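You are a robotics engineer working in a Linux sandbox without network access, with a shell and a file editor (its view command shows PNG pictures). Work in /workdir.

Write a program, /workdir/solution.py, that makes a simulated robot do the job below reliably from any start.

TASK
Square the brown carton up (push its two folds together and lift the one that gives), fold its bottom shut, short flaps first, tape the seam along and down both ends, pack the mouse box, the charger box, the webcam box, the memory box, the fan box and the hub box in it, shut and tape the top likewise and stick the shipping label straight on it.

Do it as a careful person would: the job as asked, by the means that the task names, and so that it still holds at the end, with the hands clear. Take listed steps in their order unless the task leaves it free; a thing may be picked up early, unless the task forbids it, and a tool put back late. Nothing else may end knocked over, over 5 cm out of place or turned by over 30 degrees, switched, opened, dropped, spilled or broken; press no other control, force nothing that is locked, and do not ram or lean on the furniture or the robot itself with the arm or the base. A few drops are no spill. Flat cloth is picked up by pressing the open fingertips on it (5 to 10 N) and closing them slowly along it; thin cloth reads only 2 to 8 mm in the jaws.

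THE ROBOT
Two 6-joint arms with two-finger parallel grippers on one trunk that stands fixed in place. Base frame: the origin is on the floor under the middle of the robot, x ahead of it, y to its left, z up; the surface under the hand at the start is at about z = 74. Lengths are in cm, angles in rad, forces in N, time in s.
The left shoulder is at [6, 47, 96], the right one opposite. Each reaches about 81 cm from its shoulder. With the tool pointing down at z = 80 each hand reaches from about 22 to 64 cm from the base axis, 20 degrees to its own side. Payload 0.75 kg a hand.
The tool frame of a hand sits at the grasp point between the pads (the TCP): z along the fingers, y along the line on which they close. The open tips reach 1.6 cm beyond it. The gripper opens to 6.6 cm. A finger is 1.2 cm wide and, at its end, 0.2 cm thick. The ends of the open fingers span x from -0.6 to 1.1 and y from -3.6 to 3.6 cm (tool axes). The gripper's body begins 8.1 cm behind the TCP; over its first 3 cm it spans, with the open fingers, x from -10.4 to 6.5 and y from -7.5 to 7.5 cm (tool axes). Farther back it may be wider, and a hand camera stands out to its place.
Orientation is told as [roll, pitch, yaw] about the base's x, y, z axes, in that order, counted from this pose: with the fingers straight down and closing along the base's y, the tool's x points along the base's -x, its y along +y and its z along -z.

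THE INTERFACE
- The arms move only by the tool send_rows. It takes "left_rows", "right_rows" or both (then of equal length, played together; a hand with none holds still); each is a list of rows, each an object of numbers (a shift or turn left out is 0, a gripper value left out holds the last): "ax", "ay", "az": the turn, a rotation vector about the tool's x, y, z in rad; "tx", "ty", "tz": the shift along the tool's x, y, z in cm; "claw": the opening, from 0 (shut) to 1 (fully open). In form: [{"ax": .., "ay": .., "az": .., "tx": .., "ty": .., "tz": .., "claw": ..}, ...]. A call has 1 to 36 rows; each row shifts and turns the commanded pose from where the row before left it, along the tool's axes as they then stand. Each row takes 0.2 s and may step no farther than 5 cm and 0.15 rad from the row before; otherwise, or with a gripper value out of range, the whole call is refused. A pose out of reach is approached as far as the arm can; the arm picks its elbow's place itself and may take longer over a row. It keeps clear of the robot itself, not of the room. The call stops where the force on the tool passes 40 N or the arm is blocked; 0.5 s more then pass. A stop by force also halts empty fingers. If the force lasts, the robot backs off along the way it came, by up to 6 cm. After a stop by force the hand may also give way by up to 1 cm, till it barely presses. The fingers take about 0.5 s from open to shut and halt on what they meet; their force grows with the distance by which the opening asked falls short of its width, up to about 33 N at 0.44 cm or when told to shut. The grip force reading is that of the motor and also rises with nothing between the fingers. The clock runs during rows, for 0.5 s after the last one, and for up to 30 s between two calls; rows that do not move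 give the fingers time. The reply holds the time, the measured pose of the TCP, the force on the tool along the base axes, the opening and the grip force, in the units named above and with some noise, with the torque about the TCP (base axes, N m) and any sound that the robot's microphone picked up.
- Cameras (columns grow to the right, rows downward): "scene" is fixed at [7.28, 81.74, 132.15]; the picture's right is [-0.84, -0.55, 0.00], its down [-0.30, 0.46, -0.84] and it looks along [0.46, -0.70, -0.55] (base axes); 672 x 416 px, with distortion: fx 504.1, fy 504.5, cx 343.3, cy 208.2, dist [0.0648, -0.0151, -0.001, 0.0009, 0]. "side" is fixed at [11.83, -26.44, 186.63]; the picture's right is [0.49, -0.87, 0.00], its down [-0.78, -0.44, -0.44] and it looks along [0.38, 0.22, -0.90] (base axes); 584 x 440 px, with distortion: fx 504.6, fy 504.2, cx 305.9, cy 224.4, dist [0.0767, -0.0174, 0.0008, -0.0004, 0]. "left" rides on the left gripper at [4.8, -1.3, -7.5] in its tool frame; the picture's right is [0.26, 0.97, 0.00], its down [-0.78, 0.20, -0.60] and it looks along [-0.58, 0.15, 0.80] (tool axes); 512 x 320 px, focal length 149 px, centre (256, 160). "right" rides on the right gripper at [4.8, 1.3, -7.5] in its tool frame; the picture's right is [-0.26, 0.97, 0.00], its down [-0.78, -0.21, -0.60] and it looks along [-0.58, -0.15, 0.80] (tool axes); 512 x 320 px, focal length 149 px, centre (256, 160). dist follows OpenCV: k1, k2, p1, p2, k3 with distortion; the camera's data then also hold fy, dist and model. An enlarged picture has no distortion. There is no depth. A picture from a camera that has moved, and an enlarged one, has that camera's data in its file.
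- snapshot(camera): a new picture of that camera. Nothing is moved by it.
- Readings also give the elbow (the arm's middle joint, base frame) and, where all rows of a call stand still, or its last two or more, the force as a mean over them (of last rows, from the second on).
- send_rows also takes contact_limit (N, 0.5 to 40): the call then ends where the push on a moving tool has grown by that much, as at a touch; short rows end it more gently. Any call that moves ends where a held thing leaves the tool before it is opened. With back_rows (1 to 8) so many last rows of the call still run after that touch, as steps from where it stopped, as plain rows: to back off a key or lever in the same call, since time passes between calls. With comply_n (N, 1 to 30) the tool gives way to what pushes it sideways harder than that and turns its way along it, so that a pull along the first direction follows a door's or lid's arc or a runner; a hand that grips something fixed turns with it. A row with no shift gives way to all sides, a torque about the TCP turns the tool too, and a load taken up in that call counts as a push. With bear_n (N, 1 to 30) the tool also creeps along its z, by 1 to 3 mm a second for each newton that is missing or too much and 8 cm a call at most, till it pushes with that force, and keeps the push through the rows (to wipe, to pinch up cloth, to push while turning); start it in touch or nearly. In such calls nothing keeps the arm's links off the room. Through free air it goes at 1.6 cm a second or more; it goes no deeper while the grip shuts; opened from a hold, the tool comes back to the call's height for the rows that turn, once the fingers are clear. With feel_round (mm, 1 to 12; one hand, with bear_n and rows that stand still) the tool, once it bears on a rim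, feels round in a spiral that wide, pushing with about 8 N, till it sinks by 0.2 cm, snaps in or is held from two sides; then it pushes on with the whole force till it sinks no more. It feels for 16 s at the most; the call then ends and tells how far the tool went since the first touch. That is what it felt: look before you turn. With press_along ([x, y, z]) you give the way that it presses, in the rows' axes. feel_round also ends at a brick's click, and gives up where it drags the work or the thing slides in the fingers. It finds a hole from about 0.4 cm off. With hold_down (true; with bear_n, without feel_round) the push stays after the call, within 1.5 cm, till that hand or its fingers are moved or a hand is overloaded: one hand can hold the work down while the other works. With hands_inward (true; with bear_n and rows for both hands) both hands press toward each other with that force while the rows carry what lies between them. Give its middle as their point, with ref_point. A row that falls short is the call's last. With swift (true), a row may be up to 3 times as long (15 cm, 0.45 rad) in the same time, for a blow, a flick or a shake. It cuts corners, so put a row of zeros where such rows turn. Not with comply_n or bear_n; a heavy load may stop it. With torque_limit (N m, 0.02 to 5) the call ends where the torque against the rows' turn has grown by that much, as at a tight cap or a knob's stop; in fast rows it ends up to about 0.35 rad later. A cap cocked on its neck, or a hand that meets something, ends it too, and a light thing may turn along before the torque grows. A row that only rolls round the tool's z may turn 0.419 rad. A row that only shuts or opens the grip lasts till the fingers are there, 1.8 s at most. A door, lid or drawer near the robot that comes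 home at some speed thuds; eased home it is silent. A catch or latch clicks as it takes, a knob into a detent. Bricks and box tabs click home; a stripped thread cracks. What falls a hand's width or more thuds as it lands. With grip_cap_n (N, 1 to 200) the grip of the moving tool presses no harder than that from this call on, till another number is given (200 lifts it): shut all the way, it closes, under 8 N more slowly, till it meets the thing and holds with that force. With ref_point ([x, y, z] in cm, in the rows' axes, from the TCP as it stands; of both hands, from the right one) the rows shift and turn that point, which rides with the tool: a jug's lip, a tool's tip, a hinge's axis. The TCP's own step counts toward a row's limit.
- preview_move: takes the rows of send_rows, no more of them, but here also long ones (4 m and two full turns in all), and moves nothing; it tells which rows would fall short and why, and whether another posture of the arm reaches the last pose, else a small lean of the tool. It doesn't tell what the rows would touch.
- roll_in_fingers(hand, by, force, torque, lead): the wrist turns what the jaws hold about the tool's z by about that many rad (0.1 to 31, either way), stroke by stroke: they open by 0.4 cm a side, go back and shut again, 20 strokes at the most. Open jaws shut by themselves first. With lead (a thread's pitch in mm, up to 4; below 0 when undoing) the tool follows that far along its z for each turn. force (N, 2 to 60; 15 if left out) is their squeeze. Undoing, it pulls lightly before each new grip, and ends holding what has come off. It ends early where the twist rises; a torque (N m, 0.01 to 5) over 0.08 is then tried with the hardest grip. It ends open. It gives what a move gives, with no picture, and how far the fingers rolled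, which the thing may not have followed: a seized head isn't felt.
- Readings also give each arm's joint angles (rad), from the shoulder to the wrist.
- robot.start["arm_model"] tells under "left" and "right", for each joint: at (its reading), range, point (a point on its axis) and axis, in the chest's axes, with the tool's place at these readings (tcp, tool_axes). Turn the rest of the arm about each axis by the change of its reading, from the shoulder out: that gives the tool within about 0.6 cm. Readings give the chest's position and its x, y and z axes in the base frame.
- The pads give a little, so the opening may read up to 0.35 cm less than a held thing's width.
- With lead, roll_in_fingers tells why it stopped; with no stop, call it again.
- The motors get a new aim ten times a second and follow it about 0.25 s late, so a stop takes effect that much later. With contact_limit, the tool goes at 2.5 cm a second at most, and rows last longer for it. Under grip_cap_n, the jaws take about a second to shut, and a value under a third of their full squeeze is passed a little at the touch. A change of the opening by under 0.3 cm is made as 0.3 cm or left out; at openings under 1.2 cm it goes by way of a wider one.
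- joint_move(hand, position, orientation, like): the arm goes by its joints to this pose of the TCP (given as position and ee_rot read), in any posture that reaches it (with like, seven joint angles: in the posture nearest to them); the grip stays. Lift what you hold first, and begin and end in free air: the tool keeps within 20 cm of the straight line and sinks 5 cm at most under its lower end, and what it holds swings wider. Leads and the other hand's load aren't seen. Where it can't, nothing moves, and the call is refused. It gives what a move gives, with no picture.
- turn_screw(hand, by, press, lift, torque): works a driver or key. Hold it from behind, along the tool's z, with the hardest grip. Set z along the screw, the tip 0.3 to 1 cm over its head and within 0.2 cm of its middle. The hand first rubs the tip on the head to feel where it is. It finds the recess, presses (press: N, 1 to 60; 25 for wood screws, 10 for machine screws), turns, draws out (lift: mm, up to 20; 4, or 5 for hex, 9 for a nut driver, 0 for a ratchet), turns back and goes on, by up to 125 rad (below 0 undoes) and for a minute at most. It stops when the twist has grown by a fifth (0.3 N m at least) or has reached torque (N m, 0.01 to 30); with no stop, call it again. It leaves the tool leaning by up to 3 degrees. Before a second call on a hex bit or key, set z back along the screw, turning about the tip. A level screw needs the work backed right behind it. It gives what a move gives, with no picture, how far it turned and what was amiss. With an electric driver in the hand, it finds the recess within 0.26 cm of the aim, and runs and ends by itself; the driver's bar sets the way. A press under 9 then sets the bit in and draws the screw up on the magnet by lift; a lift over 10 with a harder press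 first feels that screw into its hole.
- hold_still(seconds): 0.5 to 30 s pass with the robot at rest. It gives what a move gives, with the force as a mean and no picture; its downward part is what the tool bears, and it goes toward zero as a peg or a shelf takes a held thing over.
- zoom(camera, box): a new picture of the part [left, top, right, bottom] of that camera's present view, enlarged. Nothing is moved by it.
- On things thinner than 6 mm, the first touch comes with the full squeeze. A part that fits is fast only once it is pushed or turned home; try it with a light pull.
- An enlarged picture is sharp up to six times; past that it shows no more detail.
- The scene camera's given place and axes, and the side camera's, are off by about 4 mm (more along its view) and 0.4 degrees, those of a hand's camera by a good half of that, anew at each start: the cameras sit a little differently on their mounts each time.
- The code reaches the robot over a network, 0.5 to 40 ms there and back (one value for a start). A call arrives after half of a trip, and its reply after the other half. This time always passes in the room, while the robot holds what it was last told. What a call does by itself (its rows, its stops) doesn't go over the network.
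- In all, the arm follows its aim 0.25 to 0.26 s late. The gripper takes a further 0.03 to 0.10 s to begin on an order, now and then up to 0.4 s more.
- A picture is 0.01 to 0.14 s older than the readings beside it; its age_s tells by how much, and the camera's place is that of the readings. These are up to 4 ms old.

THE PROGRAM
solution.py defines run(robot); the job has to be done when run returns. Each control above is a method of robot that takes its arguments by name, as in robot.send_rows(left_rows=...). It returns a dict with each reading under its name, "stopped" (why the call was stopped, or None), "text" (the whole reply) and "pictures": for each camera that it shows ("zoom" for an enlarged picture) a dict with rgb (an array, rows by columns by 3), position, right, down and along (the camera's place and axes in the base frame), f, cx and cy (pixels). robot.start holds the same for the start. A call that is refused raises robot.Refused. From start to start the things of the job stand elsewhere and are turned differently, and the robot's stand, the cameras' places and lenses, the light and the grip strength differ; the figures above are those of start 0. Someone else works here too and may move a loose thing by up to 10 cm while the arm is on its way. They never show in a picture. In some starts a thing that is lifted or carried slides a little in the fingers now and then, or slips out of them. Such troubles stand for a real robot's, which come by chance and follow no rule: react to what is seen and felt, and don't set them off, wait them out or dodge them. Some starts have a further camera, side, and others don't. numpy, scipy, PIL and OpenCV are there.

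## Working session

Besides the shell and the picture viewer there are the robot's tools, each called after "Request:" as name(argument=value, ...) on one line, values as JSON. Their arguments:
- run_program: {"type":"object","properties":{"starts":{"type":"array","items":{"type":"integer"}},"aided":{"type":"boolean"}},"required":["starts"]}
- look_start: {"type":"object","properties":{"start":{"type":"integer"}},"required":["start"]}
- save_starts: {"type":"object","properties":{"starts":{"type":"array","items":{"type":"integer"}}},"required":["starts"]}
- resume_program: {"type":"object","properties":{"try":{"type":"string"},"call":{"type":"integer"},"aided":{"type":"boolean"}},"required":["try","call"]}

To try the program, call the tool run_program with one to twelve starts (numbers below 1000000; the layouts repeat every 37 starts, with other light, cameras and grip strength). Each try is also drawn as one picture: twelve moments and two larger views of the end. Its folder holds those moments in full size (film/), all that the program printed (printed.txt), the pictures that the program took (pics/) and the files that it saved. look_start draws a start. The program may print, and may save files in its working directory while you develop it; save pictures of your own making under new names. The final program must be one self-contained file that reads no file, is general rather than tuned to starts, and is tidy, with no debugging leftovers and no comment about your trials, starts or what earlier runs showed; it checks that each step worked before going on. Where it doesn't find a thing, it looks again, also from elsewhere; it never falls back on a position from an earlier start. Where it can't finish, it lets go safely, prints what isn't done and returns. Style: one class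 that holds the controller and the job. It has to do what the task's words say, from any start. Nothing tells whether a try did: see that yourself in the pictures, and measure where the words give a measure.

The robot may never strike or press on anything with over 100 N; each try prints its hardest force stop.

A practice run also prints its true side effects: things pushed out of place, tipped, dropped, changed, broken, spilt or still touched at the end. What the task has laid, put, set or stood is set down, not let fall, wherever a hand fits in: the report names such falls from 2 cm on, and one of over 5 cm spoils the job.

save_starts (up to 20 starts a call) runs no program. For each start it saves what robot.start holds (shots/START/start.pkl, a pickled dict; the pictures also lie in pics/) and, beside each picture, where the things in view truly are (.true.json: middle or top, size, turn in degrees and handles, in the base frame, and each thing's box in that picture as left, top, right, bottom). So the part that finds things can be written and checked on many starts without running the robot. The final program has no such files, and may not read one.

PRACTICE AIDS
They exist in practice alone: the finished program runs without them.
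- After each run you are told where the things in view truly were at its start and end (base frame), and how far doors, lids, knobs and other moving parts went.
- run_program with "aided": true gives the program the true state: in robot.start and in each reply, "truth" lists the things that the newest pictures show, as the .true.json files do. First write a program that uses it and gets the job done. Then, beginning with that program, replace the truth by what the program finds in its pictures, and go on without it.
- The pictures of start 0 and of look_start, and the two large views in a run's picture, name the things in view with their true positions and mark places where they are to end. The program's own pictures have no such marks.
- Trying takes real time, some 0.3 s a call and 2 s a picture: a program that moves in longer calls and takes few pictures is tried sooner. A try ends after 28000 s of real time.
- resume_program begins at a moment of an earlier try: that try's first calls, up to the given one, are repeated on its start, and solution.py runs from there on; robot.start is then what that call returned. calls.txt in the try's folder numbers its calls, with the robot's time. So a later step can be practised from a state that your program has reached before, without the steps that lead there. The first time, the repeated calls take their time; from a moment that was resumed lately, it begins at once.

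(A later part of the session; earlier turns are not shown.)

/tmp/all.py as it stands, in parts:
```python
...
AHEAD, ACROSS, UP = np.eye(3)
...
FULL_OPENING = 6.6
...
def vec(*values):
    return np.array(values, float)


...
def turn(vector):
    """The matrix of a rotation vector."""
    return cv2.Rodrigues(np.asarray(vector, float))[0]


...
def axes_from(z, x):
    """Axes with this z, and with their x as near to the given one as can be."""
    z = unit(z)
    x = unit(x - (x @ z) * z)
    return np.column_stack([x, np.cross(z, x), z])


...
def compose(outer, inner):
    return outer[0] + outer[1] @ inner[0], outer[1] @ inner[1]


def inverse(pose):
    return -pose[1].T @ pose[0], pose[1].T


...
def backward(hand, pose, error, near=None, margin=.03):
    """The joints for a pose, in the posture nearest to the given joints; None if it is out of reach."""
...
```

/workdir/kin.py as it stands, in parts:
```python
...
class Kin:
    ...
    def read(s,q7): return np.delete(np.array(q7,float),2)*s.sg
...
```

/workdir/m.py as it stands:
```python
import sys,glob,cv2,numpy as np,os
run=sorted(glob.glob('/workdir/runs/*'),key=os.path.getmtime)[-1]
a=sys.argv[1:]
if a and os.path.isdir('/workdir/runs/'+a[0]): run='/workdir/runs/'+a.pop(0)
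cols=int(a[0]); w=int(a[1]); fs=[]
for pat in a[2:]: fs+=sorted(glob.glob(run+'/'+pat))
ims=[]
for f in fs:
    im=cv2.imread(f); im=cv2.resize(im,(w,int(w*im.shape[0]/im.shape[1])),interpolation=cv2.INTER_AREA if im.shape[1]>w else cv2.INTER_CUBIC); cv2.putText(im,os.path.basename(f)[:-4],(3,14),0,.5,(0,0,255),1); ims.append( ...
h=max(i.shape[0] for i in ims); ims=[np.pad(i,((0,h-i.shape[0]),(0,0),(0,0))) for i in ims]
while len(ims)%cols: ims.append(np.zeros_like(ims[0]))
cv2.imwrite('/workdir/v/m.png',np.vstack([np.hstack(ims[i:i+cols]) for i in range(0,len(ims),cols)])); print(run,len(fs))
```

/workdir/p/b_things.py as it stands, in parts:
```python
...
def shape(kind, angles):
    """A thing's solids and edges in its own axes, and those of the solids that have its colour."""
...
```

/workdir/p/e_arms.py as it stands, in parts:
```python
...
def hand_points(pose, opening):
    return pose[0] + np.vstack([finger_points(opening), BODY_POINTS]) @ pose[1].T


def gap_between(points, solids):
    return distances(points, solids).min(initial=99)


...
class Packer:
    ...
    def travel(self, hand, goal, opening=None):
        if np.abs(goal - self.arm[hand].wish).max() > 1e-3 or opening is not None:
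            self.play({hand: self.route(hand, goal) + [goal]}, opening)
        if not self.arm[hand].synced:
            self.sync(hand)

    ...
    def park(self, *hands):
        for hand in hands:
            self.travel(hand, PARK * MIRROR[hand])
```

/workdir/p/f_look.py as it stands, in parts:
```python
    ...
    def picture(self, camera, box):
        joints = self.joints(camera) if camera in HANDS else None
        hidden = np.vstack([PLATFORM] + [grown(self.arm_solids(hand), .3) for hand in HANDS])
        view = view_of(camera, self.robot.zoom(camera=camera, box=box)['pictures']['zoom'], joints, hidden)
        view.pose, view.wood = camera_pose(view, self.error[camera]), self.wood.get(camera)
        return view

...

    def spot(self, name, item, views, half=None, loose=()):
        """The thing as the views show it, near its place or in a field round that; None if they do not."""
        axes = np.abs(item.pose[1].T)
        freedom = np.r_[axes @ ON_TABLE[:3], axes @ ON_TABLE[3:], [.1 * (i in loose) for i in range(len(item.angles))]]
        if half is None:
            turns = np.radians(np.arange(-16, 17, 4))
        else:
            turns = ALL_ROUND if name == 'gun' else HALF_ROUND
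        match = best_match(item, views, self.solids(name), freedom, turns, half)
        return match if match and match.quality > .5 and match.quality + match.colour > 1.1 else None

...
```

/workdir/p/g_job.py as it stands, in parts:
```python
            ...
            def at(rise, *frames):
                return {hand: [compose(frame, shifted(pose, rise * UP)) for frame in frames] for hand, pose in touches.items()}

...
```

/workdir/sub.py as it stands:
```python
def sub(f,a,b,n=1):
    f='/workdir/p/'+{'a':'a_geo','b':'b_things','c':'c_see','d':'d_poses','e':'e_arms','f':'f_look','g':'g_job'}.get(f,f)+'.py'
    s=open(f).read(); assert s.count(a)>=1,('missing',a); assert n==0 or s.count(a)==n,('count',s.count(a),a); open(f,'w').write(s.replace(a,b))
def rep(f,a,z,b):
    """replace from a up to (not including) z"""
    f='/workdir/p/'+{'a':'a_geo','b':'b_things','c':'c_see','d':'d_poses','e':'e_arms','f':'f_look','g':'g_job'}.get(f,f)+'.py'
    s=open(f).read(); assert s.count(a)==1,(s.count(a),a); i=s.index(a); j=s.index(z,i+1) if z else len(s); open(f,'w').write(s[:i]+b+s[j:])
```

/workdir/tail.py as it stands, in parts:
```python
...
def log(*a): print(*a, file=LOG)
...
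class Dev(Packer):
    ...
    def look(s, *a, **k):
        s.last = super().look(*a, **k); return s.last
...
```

```bash
cd /workdir; ./lg | awk '/^STEP 5/{on=1} on' | grep -v "^    \." | sed -E 's/ +/ /g; s/\[ /[/g; s/ \]/]/g; s/ (ba|fr|le|ri)[btw]=-?0//g; s/hover:[0-9]+ //; s/ moved/ m/; s/spot //' | cut -d'|' -f1,2 | cut -c1-160
```

```text
STEP 5 shut and tape the bottom call 263 t 474 real 177
 269 carton tube [37.93 -6.16 87.1] yaw 0.0 [2. 86. 94. 0. 0.] q0.87 c0.53 m 0.1 | err [-0.21 0.1 0.] 0.0 baw=92 leb=85 lew=88 rib=86 riw=88 
 279 carton tube [37.96 -6.3 87.1] yaw -0.5 [1. 90. 90. 88. 89.] q0.88 c0.58 m 0.1 | err [-0.21 0.05 0.] 0.5 bab=88 baw=91 frb=90 leb=90 lew=89 rib=90 riw=89 
 283 gun gun [40.79 -31.03 76.9] yaw -0.0 q0.93 c0.76 m 0.0 | err [-0.11 0.17 0.] -0.0 tilt 0 
 292 gauge gun slid [0.19 0.13 -0.09] [-0. 1.7 -0.2] w 2.18 | err [-0.12 0.05 -0.02] 0.8 tilt 92 
 294 carton tube [37.96 -6.29 87.1] yaw -0.5 [1. 90. 90. 88. 89.] q0.95 c0.68 m 0.0 | err [-0.21 0.06 0.] 0.5 bab=88 baw=91 frb=90 leb=90 lew=89 rib=90 
 299 heard: rip
 301 heard: rip, rip
 303 heard: rip, rip, rip
 309 gauge gun slid [0.37 -0.05 -0.47] [-3.3 3.1 -2.8] w 2.52 | err [0.35 0.47 1.47] 5.7 tilt 90 
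 310 heard: snap
 316 gauge gun slid [-0.58 -0.15 0.19] [3.2 -0.8 -0.8] w 2.32 | err [0.19 0.05 1.21] 5.7 tilt 89 
 322 gun gun [41.94 -30.81 76.9] yaw 4.0 q0.91 c0.77 m 1.2 | err [-0.16 0.19 0.] -0.0 tilt 0 
STEP 6 turn the carton over call 322 t 574 real 247
 328 carton tube [37.93 -5.8 87.1] yaw -0.9 [1. 90. 90. 88. 89.] q0.76 c0.54 m 0.5 | err [-0.2 0.16 0.] 0.1 bab=90 bat=2 baw=91 frb=90 leb=90 rib=90 riw=89 
 347 carton crate [37.81 5.73 79.2] yaw -0.4 [0. 0. 0. 0. 0.] q0.95 c0.47 m 0.4 | err [-0.24 0.08 0.] 0.6 bab=90 bat=1 baw=91 frb=90 frt=1 rib=90 riw=89 
STEP 7 spread its long flaps call 347 t 611 real 269
 353 carton crate [37.81 5.75 79.2] yaw -0.4 [0. 0. 0. 0. 0.] q0.94 c0.60 m 0.0 | err [-0.24 0.1 0.] 0.6 bat=1 baw=91 frt=1 lew=89 riw=89 
 361 carton crate [37.83 5.79 79.2] yaw 0.3 [0. 0. 0. -89. -88.] q0.93 c0.54 m 0.0 | err [-0.23 0.14 0.] 0.3 bab=90 bat=-90 baw=91 frb=90 frt=-88 leb=90 lew=89 
STEP 8 pack the hub box call 361 t 638 real 286
 364 hub hub [44.6 60.24 75.2] yaw 97.9 q1.00 c0.65 m 0.0 | err [-0.3 0.04 0.] -0.1 tilt 0 
 368 hub hub [44.6 60.23 75.2] yaw 97.7 q1.00 c0.50 m 0.0 | err [-0.3 0.03 0.] -0.3 tilt 0 
 379 carton crate [37.83 5.75 79.2] yaw 0.1 [0. 0. 0. -89. -88.] q0.95 c0.48 m 0.0 | err [-0.25 0.1 0.] 0.1 bab=90 bat=-90 baw=91 leb=90 lew=89 
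 383 gauge hub slid [-0.07 -0.03 -0.16] [0.2 0.9 -0.6] w 3.52 | err [-0.21 0.05 -0.17] 0.3 tilt 25 
 390 MISS hub hub [41.53 7.63 76.] yaw 104.2 q0.49 c0.01 m 2.9 | err [-2.47 -1.37 0.1] 17.2 tilt 0 
STEP 9 pack the fan box call 391 t 669 real 312
 393 fan fan [53.27 48.54 75.2] yaw -87.4 q1.00 c0.75 m 0.0 | err [-0.33 0.14 0.] -0.4 tilt 0 
 397 fan fan [53.45 48.33 75.2] yaw -79.7 q0.81 c0.58 m 0.3 | err [-0.15 -0.07 0.] 7.3 tilt 0 
 407 carton crate [37.84 5.75 79.2] yaw 0.2 [0. 0. 0. -89. -88.] q0.95 c0.48 m 0.0 | err [-0.24 0.1 0.] 0.2 bab=90 bat=-90 baw=91 leb=90 lew=89 
 411 gauge fan slid [-0.41 0.01 0.09] [0. -2.8 -0.3] w 5.52 | err [-0.11 0.13 0.12] 6.3 tilt 25 
 421 MISS fan fan [46.79 0.73 76.] yaw 76.8 q0.84 c0.06 m 2.1 | err [1.99 -0.87 0.1] -8.2 tilt 0 
STEP 10 pack the memory box call 422 t 703 real 336
 424 memory memory [43.75 44.76 75.] yaw -31.5 q1.00 c0.46 m 0.0 | err [-0.25 0.06 0.] 0.5 tilt 0 
 428 memory memory [43.71 44.74 75.] yaw -31.6 q1.00 c0.38 m 0.0 | err [-0.29 0.04 0.] 0.4 tilt 0 
 438 carton crate [37.84 5.78 79.2] yaw 0.1 [0. 0. 0. -89. -88.] q0.94 c0.42 m 0.0 | err [-0.24 0.13 0.] 0.1 bab=90 bat=-90 baw=91 leb=90 lew=89 rib=90 riw=89 
 442 gauge memory slid [-0.1 -0. 0.04] [0.6 0.2 0.] w 4.04 | err [-0.24 0.09 0.09] 0.6 tilt 25 
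 451 MISS memory memory [28.71 1.57 75.8] yaw 92.4 q0.42 c0.04 m 3.8 | err [-2.99 -2.43 0.1] 3.4 tilt 0 
STEP 11 pack the webcam box call 452 t 740 real 361
 454 webcam webcam [56.57 58.67 76.3] yaw 120.5 q1.00 c0.73 m 0.0 | err [-0.33 0.07 0.] 0.5 tilt 0 
 458 webcam webcam [56.57 58.67 76.3] yaw 120.3 q1.00 c0.73 m 0.0 | err [-0.33 0.07 0.] 0.3 tilt 0 
 469 carton crate [37.85 5.78 79.2] yaw 0.1 [0. 0. 0. -89. -88.] q0.97 c0.50 m 0.0 | err [-0.23 0.13 0.] 0.1 bab=90 bat=-90 baw=91 lew=89 riw=89 
 473 gauge webcam slid [-0.15 -0. -0.5] [0.1 -1.5 0.3] w 4.94 | err [-0.23 0.23 -0.47] 0.8 tilt 15 
 482 MISS webcam webcam [38.02 8.62 77.1] yaw -174.7 q0.92 c0.03 m 2.7 | err [-0.08 -2.38 0.1] 4.3 tilt 0 
STEP 12 pack the mouse box call 483 t 768 real 380
 485 mouse mouse [34.31 58.73 75.9] yaw 30.1 q1.00 c0.74 m 0.0 | err [-0.29 0.03 0.] 0.1 tilt 0 
 489 mouse mouse [34.32 58.69 75.9] yaw 29.6 q0.98 c0.65 m 0.0 | err [-0.28 -0.01 0.] -0.4 tilt 0 
 500 carton crate [37.83 6.04 79.2] yaw 0.4 [0. 0. 0. -89. -88.] q0.96 c0.47 m 0.3 | err [-0.21 0.09 0.] 0.4 bab=90 bat=-90 baw=91 lew=89 riw=89 
 504 gauge mouse slid [0.01 -0.01 0.11] [-0.3 -0.8 0.2] w 5.48 | err [-0.33 0.19 0.08] -0.5 tilt 0 
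 514 MISS mouse mouse [37.07 1.23 76.5] yaw 101.3 q0.52 c0.05 m 1.9 | err [-1.13 -1.67 0.3] 10.3 tilt 0 
STEP 13 pack the charger box call 515 t 802 real 403
 517 charger charger [32.11 45.81 75.7] yaw -55.4 q1.00 c0.59 m 0.0 | err [-0.29 0.01 0.] -0.4 tilt 0 
 521 charger charger [32.09 45.81 75.7] yaw -55.3 q0.98 c0.54 m 0.0 | err [-0.31 0.01 0.] -0.3 tilt 0 
 530 carton crate [37.83 6.04 79.2] yaw 0.3 [0. 0. 0. -89. -88.] q0.96 c0.52 m 0.0 | err [-0.22 0.09 0.] 0.3 bab=90 bat=-90 baw=91 lew=89 rib=90 riw=89 
 534 gauge charger slid [0.08 -0.03 -0.37] [-0.2 0.1 0.1] w 4.76 | err [-0.27 0.16 0.02] -0.4 tilt 2 
 544 MISS charger charger [36.08 2.74 80.1] yaw 108.9 q0.65 c0.03 m 1.9 | err [-2.02 -0.46 0.3] 17.9 tilt 0 
STEP 14 fold the short top flaps call 545 t 836 real 424
 551 carton crate [37.83 6.03 79.2] yaw 0.3 [0. 0. 0. -89. -88.] q0.86 c0.58 m 0.0 | err [-0.23 0.08 0.] 0.3 bat=-90 baw=91 frt=-88 leb=90 lew=89 riw=89 
 561 carton crate [37.81 6.08 79.2] yaw 0.5 [0. 88. 87. -89. -88.] q0.90 c0.69 m 0.1 | err [-0.23 0.13 0.] 0.5 bat=-89 baw=91 frb=90 frt=-88 leb=90 let=88 lew=8
STEP 15 push the carton to the tape gun call 561 t 873 real 448
 567 carton crate [37.83 6.09 79.2] yaw 0.5 [0. 88. 87. -89. -88.] q0.92 c0.50 m 0.0 | err [-0.19 0.14 0.] 0.5 bab=90 bat=-89 baw=91 frt=-88 leb=90 let=88 lew=8
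 575 carton crate [37.99 -5.69 79.2] yaw 0.7 [0. 88. 87. -89. -88.] q0.92 c0.48 m 0.3 | err [-0.22 0.16 0.] 0.7 bab=90 bat=-89 baw=91 leb=90 let=88 lew=89 rib=9
STEP 16 shut and tape the top call 575 t 900 real 462
 581 carton crate [37.97 -5.68 79.2] yaw 0.7 [0. 88. 87. -89. -88.] q0.92 c0.55 m 0.0 | err [-0.23 0.17 0.] 0.7 bab=90 bat=-89 baw=91 frt=-88 let=88 lew=89 rit=
 592 carton crate [38.34 -6.21 79.2] yaw -0.2 [-0. 90. 90. 89. 90.] q0.92 c0.50 m 0.6 | err [-0.23 0.04 0.] -0.2 bat=89 baw=91 frb=90 frt=90 let=90 rit=90 riw=8
 596 gun gun [41.93 -30.82 76.9] yaw 3.7 q0.92 c0.77 m 0.0 | 
 607 gauge gun slid [0.08 0.07 -0.14] [-0.3 2. 0.8] w 2.18 | err [-0.14 0.05 -0.05] 1.4 tilt 92 
 609 carton crate [38.37 -6.24 79.2] yaw -0.1 [-0. 90. 90. 89. 90.] q0.95 c0.60 m 0.0 | err [-0.19 0.11 0.] -0.1 bat=89 baw=91 frt=90 let=90 rit=90 riw=89 
 612 heard: rip, snap, rip
 614 heard: snap, rip
 616 heard: rip, rip
 618 heard: rip, rip, rip, rip
 624 gauge gun slid [0.38 -0.34 -0.53] [-1.1 4. -4.] w 2.48 | err [0.06 0.43 1.17] 5.0 tilt 91 
 625 heard: snap
 631 gauge gun slid [0.62 -0.41 0.35] [1.5 -0.2 -4.1] w 2.34 | err [-0.08 -0.01 -0.04] 8.9 tilt 89 
 638 gun gun [41.86 -30.11 76.9] yaw 12.2 q0.92 c0.79 m 0.7 | err [-0.14 0.19 0.] 0.2 tilt 0 
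STEP 17 stick the label on call 638 t 1010 real 546
 643 feeder feeder [61.65 -39.76 81.5] yaw 8.5 q0.87 c0.70 m 0.0 | err [-0.25 0.14 0.] 0.5 
 655 carton crate [38.03 -5.16 79.2] yaw -1.5 [-0. 90. 90. 89. 90.] q0.79 c0.50 m 1.1 | err [-0.13 0.09 0.] 0.5 frb=90 frt=90 leb=90 let=90 lew=89 
STEP 18 take the hands away call 663 t 1064 real 574
END call 664 t 1068 real 575
```

View /workdir/runs/072_start7/film.png

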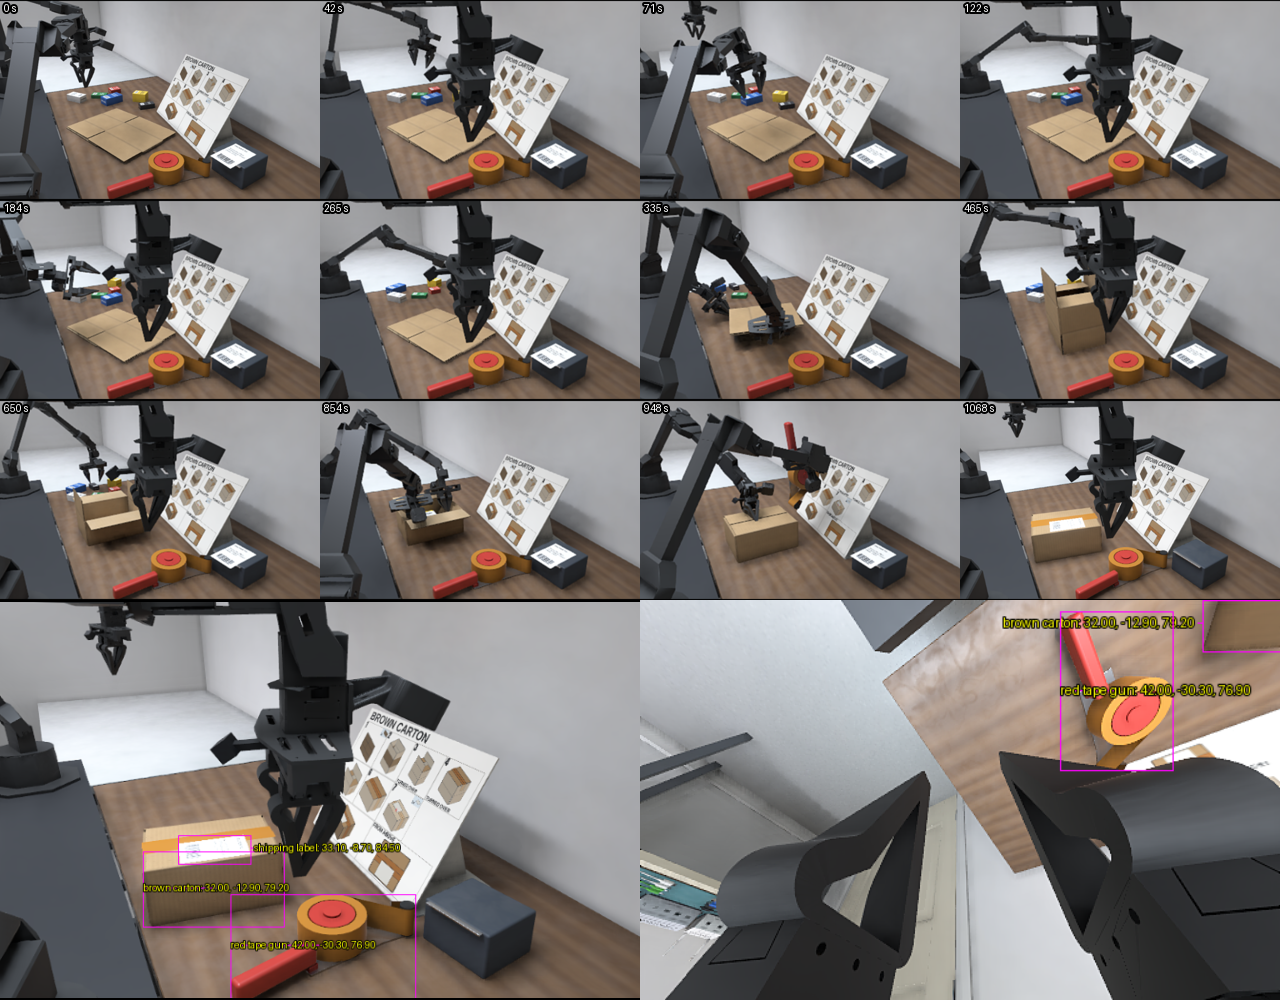

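```bash
cd /workdir && ls runs/072_start7/pics | wc -l; ls runs/072_start7/pics | tail -8; ls runs/071_start7/pics | head -30 | tr '\n' ' '; python3 - <<'EOF'
import cv2,glob,numpy as np
a=sorted(glob.glob('/workdir/runs/071_start7/pics/*.png'))
print([ (f.split('/')[-1],cv2.imread(f).shape) for f in a[:26]])
EOF
./sl 072 16 v | sed -n '17,42p' | cut -c1-150
```

```text
422
695_zoom.json
695_zoom.png
696_zoom.json
696_zoom.png
707_zoom.json
707_zoom.png
708_zoom.json
708_zoom.png
000_left.json 000_left.png 000_right.json 000_right.png 000_scene.json 000_scene.png 000_side.json 000_side.png 006_zoom.json 006_zoom.png 007_zoom.json 007_zoom.png 008_zoom.json 008_zoom.png 009_zoom.json 009_zoom.png 010_zoom.json 010_zoom.png 011_zoom.json 011_zoom.png 013_zoom.json 013_zoom.png 017_zoom.json 017_zoom.png 021_zoom.json 021_zoom.png 025_zoom.json 025_zoom.png 029_zoom.json 029_zoom.png [('000_left.png', (320, 512, 3)), ('000_right.png', (320, 512, 3)), ('000_scene.png', (416, 672, 3)), ('000_side.png', (440, 584, 3)), ('006_zoom.png', (416, 672, 3)), ('007_zoom.png', (443, 584, 3)), ('008_zoom.png', (416, 672, 3)), ('009_zoom.png', (443, 584, 3)), ('010_zoom.png', (416, 672, 3)), ('011_zoom.png', (443, 584, 3)), ('013_zoom.png', (320, 512, 3)), ('017_zoom.png', (320, 512, 3)), ('021_zoom.png', (320, 512, 3)), ('025_zoom.png', (320, 512, 3)), ('029_zoom.png', (320, 512, 3)), ('033_zoom.png', (320, 512, 3)), ('037_zoom.png', (320, 512, 3)), ('041_zoom.png', (320, 512, 3)), ('045_zoom.png', (320, 512, 3)), ('049_zoom.png', (320, 512, 3)), ('053_zoom.png', (320, 512, 3)), ('057_zoom.png', (320, 512, 3)), ('061_zoom.png', (320, 512, 3)), ('065_zoom.png', (320, 512, 3)), ('070_zoom.png', (416, 672, 3)), ('071_zoom.png', (320, 512, 3))]
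 . 598 t931 r [37.4 -32.8 80.8] lag[0.2 0.1 -0.1] F[-4. -2. 2.] w4.60 settle:901 take_gun:1568 tape_seam:1598
 . 599 t932 r [37.2 -33. 80.8] lag[-0.1 -0.1 -0.1] F[4. 2. -3.] w4.60 settle:901 take_gun:1568 tape_seam:1598
 . 600 t933 r [37.2 -32.9 76.9] lag[-0. -0.1 0.] F[1. 1. 3.] w4.60 take_gun:1569 tape_seam:1598
 . 601 t935 r [37.2 -32.9 76.8] lag[-0.1 -0.1 -0.1] F[3. 1. 9.] w2.18 grip:875 take_gun:1571 tape_seam:1598
 . 603 t944 r [47. -26.1 117.7] lag[0.1 -0.2 0.] F[8. -0. -3.] w2.18 take_gun:1575 tape_seam:1598
 . 604 t946 r [51.9 -6.3 107.4] lag[-0.2 -0.1 0.6] F[-9. -5. -3.] w2.18 roll:1595 tape_seam:1600
 607 gauge gun slid [0.08 0.07 -0.14] [-0.3 2. 0.8] w 2.18 | err [-0.14 0.05 -0.05] 1.4 tilt 92 | gauge_gun:1581 tape_seam:1601
 609 spot carton crate [38.37 -6.24 79.2] yaw -0.1 [-0. 90. 90. 89. 90.] q0.95 c0.60 moved 0.0 | err [-0.19 0.11 0.] -0.1 bat=89 baw=91 frt=90 let=90 
 . 610 t948 r [52.1 -6.2 106.8] lag[0. -0. -0.1] F[3. 1. -8.] w2.18 roll:1595 tape_seam:1603
 . 611 t950 r [51.6 -6.3 99.6] lag[-0. -0.2 0.6] F[1. 0. -3.] w2.18 roll:1595 tape_seam:1605
 612 heard: rip, snap, rip
 . 612 t954 r [50.9 -6.6 103.1] lag[0.5 -0.5 -0.] F[4. -0. -8.] w2.42 roll:1595 tape_seam:1606
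 . 613 t958 r [46.8 -6.2 106.] lag[0. -0.1 -0.1] F[7. 3. -8.] w2.18 roll:1595 tape_seam:1608
 614 heard: snap, rip
 . 614 t961 r [50.8 -6.6 103.8] lag[0.1 -0.4 0.6] F[-8. -3. -3.] w2.18 roll:1595 tape_seam:1609
 . 615 t964 r [46.8 -6.3 106.] lag[-0. -0.1 -0.2] F[8. 3. -7.] w2.18 roll:1595 tape_seam:1608
 616 heard: rip, rip
 . 616 t967 r [43.3 -6.4 105.4] lag[0.1 -0.3 2.2] F[6. 3. 3.] w2.18 roll:1595 tape_seam:1609
 . 617 t970 l [37.1 0.4 85.2] lag[0.7 -0.2 1.8] F[-6. 8. 18.] w0.00 tape_seam:1610
 618 heard: rip, rip, rip, rip
 . 618 t975 r [27.8 -6.4 105.3] lag[0.1 -0.3 2.1] F[5. 3. 5.] w2.18 roll:1595 tape_seam:1611
 . 619 t978 r [22.4 -6.3 104.8] lag[-0.2 -0.1 -0.1] F[5. 4. -7.] w2.18 roll:1595 tape_seam:1612
 . 620 t981 r [8.9 -7.2 94.2] lag[0. -0.1 0.2] F[0. 2. -0.] w2.18 roll:1595 tape_seam:1613
 . 621 t988 r [10.8 -6.8 95.1] lag[0.2 -0.2 -0.1] F[3. 4. -10.] w2.48 roll:1595 tape_seam:1614
 624 gauge gun slid [0.38 -0.34 -0.53] [-1.1 4. -4.] w 2.48 | err [0.06 0.43 1.17] 5.0 tilt 91 | gauge_gun:1581 tape_seam:1615
 625 heard: snap
```

```bash
cd /workdir && python3 - <<'EOF'
from sub import *
sub('f','''    def spot(self,''','''    def peer(self, hand, eyes, point):
        """Takes a hand's camera to the first of these places that it can reach, facing the point."""
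        obstacles = self.obstacles(hand)
        for eye, roll in itertools.product(eyes, np.radians((0, 30, -30, 60, -60, 90, -90, 120, -120))):
            axes = axes_from(point - eye, np.cross(point - eye, UP)) @ turn(UP * roll) @ turn(-.35 * AHEAD)
            pose = compose((eye, axes), inverse(self.mount[hand]))
            joints = backward(hand, pose, self.error[hand], margin=.1)
            if joints is not None and gap_between(hand_points(pose, FULL_OPENING), obstacles) > 2:
                return self.travel(hand, joints, FULL_OPENING)
        raise RuntimeError('the hand finds no place to look from')

    def spot(self,''')
EOF
cat > x/insp.py <<'EOF'
def inspect(s,tag):
    F=s.things['carton'].pose; W=lambda *p:compose(F,(vec(*p),np.eye(3)))[0]; ims=[]
    s.park(LEFT)
    for eyes,pt in (([W(23,y,z) for y in(-8,-12,-16) for z in (9,13)],W(11,0,3)),([W(-20,y,z) for y in(-6,-12) for z in (14,18)],W(-11,0,3))):
        s.peer(RIGHT,eyes,pt); log('eye',compose(s.at(RIGHT),s.mount[RIGHT])[0]-F[0])
        V=s.look(pt,7,[RIGHT]); ims+=[v.rgb for v in V if v.camera==RIGHT]
    s.park(RIGHT); ims+=[v.rgb for v in s.look(W(0,0,4),13)]
    cv2.imwrite(tag+'.jpg',np.hstack([cv2.resize(i,(int(330*i.shape[1]/i.shape[0]),330)) for i in ims])[...,::-1])
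EOF
cat > x/i1.py <<'EOF'
exec(open('/workdir/x/insp.py').read())
inspect(s,'insp')
s.peer(RIGHT,[vec(58,-8,100),vec(52,-12,100)],vec(80,0,88))
v=s.picture(RIGHT,[130,10,382,170]); cv2.imwrite('leaf.jpg',v.rgb[...,::-1])
raise SystemExit
EOF
./build run=072_start7 from=17 pre=i1
```

```text
resume 072_start7 call 638
```

Request:
resume_program(try="072_start7", call=638, aided=true)

```text
start 7: the program ran to its end; ended at 1059 s after 17 calls; force stops 0; side effects: none; picture: runs/073_start7/film.png
truly, at the start (base frame, cm): brown carton middle [38.3, 10.3, 74.2], turned -70.0 degrees; mouse box middle [47.7, 34.4, 75.9], turned -76.0 degrees; brown carton inside top [34.1, 8.8, 82.3], turned -70.0 degrees; charger box middle [32.4, 45.8, 75.7], turned 35.0 degrees; webcam box middle [61.7, 29.8, 76.3], turned -133.0 degrees; memory box middle [44.0, 44.7, 75.0], turned -122.0 degrees; fan box middle [53.6, 48.4, 75.2], turned -87.0 degrees; hub box middle [60.6, 19.7, 75.2], turned -98.0 degrees; shipping label middle [61.9, -39.9, 81.5], turned -82.0 degrees; brown carton front bottom flap middle [29.7, 7.3, 74.2], turned to 0.0 degrees (shut 90.0, open 0.0); brown carton left bottom flap middle [29.1, 10.2, 74.8], turned to 0.0 degrees (shut 90.0, open 0.0); brown carton back bottom flap middle [35.1, -7.8, 75.1], turned to 0.0 degrees (shut 90.0, open 0.0); brown carton left wall middle [37.3, 13.1, 74.8], turned to 2.0 degrees (shut 90.0, open 0.0); brown carton right bottom flap middle [36.4, -10.5, 74.5], turned to -0.0 degrees (shut 90.0, open 0.0); brown carton back wall middle [43.7, -4.8, 75.1], turned to 178.0 degrees (shut 90.0, open 0.0); brown carton right wall middle [44.7, -7.6, 74.5], turned to 2.0 degrees (shut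 90.0, open 0.0)
truly, at the end (base frame, cm): brown carton middle [38.0, -13.6, 79.2], turned 179.0 degrees; mouse box middle [38.3, -8.6, 76.2], turned -1.0 degrees; brown carton inside top [38.2, -5.4, 74.8], turned 179.0 degrees; charger box middle [38.3, -8.3, 79.8], turned -180.0 degrees; webcam box middle [38.5, -0.1, 76.8], turned 89.0 degrees; memory box middle [31.9, -7.2, 75.7], turned -3.0 degrees; fan box middle [56.8, 49.1, 75.2], turned -85.0 degrees; hub box middle [44.4, -2.3, 75.9], turned 1.0 degrees; shipping label middle [61.9, -39.9, 81.5], turned -82.0 degrees; carton leaflet middle [70.7, -9.0, 87.3], turned -94.0 degrees; brown carton left wall middle [49.3, -5.7, 79.2], turned to 89.4 degrees (shut 90.0, open 0.0); brown carton left top flap middle [45.2, -5.6, 83.9], turned to 90.1 degrees (shut 90.0, open 0.0); brown carton left bottom flap middle [45.2, -5.6, 74.5], turned to 89.7 degrees (shut 90.0, open 0.0); brown carton front top flap middle [38.1, -9.5, 84.3], turned to 90.2 degrees (shut 90.0, open 0.0); brown carton back top flap middle [38.1, -1.3, 84.3], turned to 90.3 degrees (shut 90.0, open 0.0); brown carton back wall middle [38.2, 2.8, 79.2], turned to 90.6 degrees (shut 90.0, open 0.0)
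truly, parts that move: brown carton front bottom flap turns from 90 (shut) to 0 (open) degrees: 0 at the start, -0.9 to 90.3 on the way, 90 at the end; brown carton left bottom flap turns from 90 (shut) to 0 (open) degrees: 0 at the start, 0 to 141.8 on the way, 89.7 at the end; brown carton back bottom flap turns from 90 (shut) to 0 (open) degrees: 0 at the start, -2.6 to 90.3 on the way, 90 at the end; brown carton left wall turns from 90 (shut) to 0 (open) degrees: 2 at the start, 2 to 96.8 on the way, 89.4 at the end; brown carton right bottom flap turns from 90 (shut) to 0 (open) degrees: -0 at the start, -0 to 141.5 on the way, 89.7 at the end; brown carton back wall turns from 90 (shut) to 0 (open) degrees: 178 at the start, 45 to 178 on the way, 90.6 at the end; brown carton right wall turns from 90 (shut) to 0 (open) degrees: 2 at the start, 2 to 135 on the way, 89.4 at the end; brown carton left top flap turns from 90 (shut) to 0 (open) degrees: 0 at the start, 0 to 145.8 on the way, 90.1 at the end
```

```bash
cd /workdir && ./lg | tail -8 | cut -c1-150; python3 - <<'EOF'
import cv2,glob,numpy as np
d=sorted(glob.glob('/workdir/runs/073*'))[0]
a=cv2.imread(d+'/insp.jpg'); b=cv2.imread(d+'/leaf.jpg'); b=cv2.resize(b,None,fx=1.6,fy=1.6,interpolation=cv2.INTER_CUBIC)
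cv2.imwrite('/workdir/v/m.png',np.vstack([a,np.pad(b,((0,0),(0,a.shape[1]-b.shape[1]),(0,0)))]))
EOF
```

```text
    . 640 t1021 r [ 54.3 -15.4  87.9] lag[ 0.1 -0.4  0.1] F[-10.  -3.   2.] w6.58 travel:993 peer:1053 inspect:5
eye [ 23.04 -12.44  13.12]
    . 645 t1038 r [ 24.8 -11.4  86.7] lag[-0.1 -0.2 -0.4] F[ 2.  4. -3.] w6.58 travel:993 peer:1053 inspect:5
eye [-20.13  -6.18  13.57]
    . 650 t1050 r [ 28.5 -54.1 106.6] lag[-0.1 -0.2  0. ] F[ 1. -0. -3.] w6.58 travel:993 park:1006 inspect:7
    . 654 t1059 r [64.7 -7.3 94. ] lag[ 0.1 -0.3  0. ] F[-6. -4.  2.] w6.58 travel:993 peer:1053 <module>:3
stopped as asked
END call 655 t 1059 real 383
```

View /workdir/v/m.png

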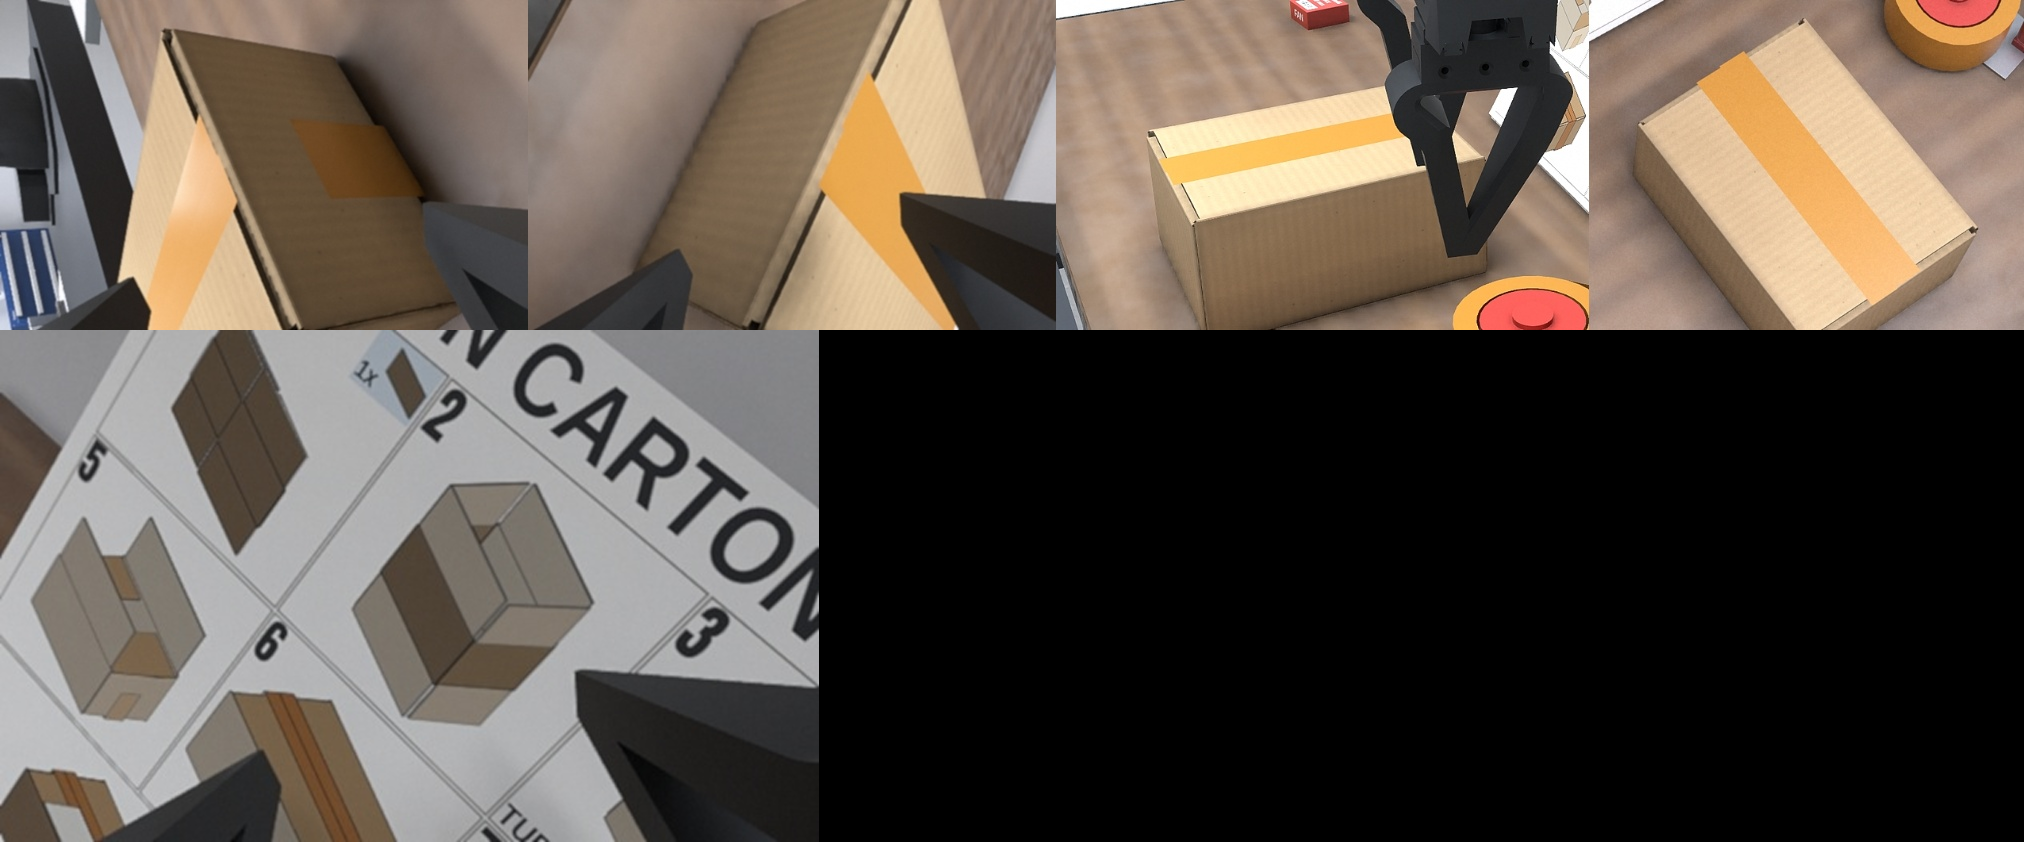

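```bash
cd /workdir; python3 m.py 072_start7 1 1250 f0607_held.jpg f0624_held.jpg f0309_held.jpg; ./sl 072 5 v | sed -n '23,42p' | cut -c1-120
```

```text
/workdir/runs/072_start7 3
 . 295 t512 r [51.8 -6.4 114.8] lag[0.1 -0. -0.1] F[4. 1. -8.] w2.18 roll:1595 tape_seam:1603
 . 296 t514 r [51.1 -6.4 107.4] lag[-0.1 -0.1 0.5] F[0. 1. -2.] w2.18 roll:1595 tape_seam:1605
 . 297 t519 r [50.6 -6.7 110.8] lag[0.5 -0.4 -0.3] F[4. 0. -8.] w2.40 roll:1595 tape_seam:1606
 . 298 t522 r [46.4 -6.4 114.] lag[-0. -0.1 -0.1] F[8. 4. -4.] w2.18 roll:1595 tape_seam:1608
 299 heard: rip
 . 299 t526 r [50.4 -6.8 111.7] lag[0. -0.4 0.5] F[-8. -4. -4.] w2.18 roll:1595 tape_seam:1609
 . 300 t528 r [46.5 -6.5 114.] lag[0.1 -0.2 -0.1] F[9. 4. -4.] w2.18 roll:1595 tape_seam:1608
 301 heard: rip, rip
 . 301 t532 r [42.7 -6.7 113.3] lag[-0.1 -0.4 2.1] F[7. 2. 5.] w2.18 roll:1595 tape_seam:1609
 . 302 t534 l [36.4 0.2 93.2] lag[0.4 -0.3 1.9] F[-2. 1. 14.] w0.00 tape_seam:1610
 303 heard: rip, rip, rip
 . 303 t539 r [27.3 -6.6 113.2] lag[-0.1 -0.4 2.] F[5. 2. 6.] w2.18 roll:1595 tape_seam:1611
 . 304 t542 r [22.2 -6.2 113.] lag[-0. -0.1 0.1] F[6. 4. -5.] w2.18 roll:1595 tape_seam:1612
 . 305 t545 r [8.5 -7. 102.4] lag[0.1 -0.1 0.4] F[0. 1. -0.] w2.18 roll:1595 tape_seam:1613
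 . 306 t552 r [10.2 -6.6 103.4] lag[0. -0.1 0.2] F[-0. 0. -10.] w2.52 roll:1595 tape_seam:1614
 309 gauge gun slid [0.37 -0.05 -0.47] [-3.3 3.1 -2.8] w 2.52 | err [0.35 0.47 1.47] 5.7 tilt 90 | gauge_gun:1581 tape_s
 310 heard: snap
 . 310 t557 r [17.1 -6.3 120.8] lag[-0.1 -0.2 0.] F[1. 2. -6.] w2.46 roll:1595 tape_seam:1616
 . 311 t558 l [36.3 10.9 101.] lag[0.2 -0.1 -0.3] F[4. -4. -1.] w0.00 tape_seam:1617
 . 312 t561 r [37.3 -22.5 121.5] lag[-0.2 -0.2 0.3] F[-5. 0. -7.] w2.34 tape_seam:1618
```

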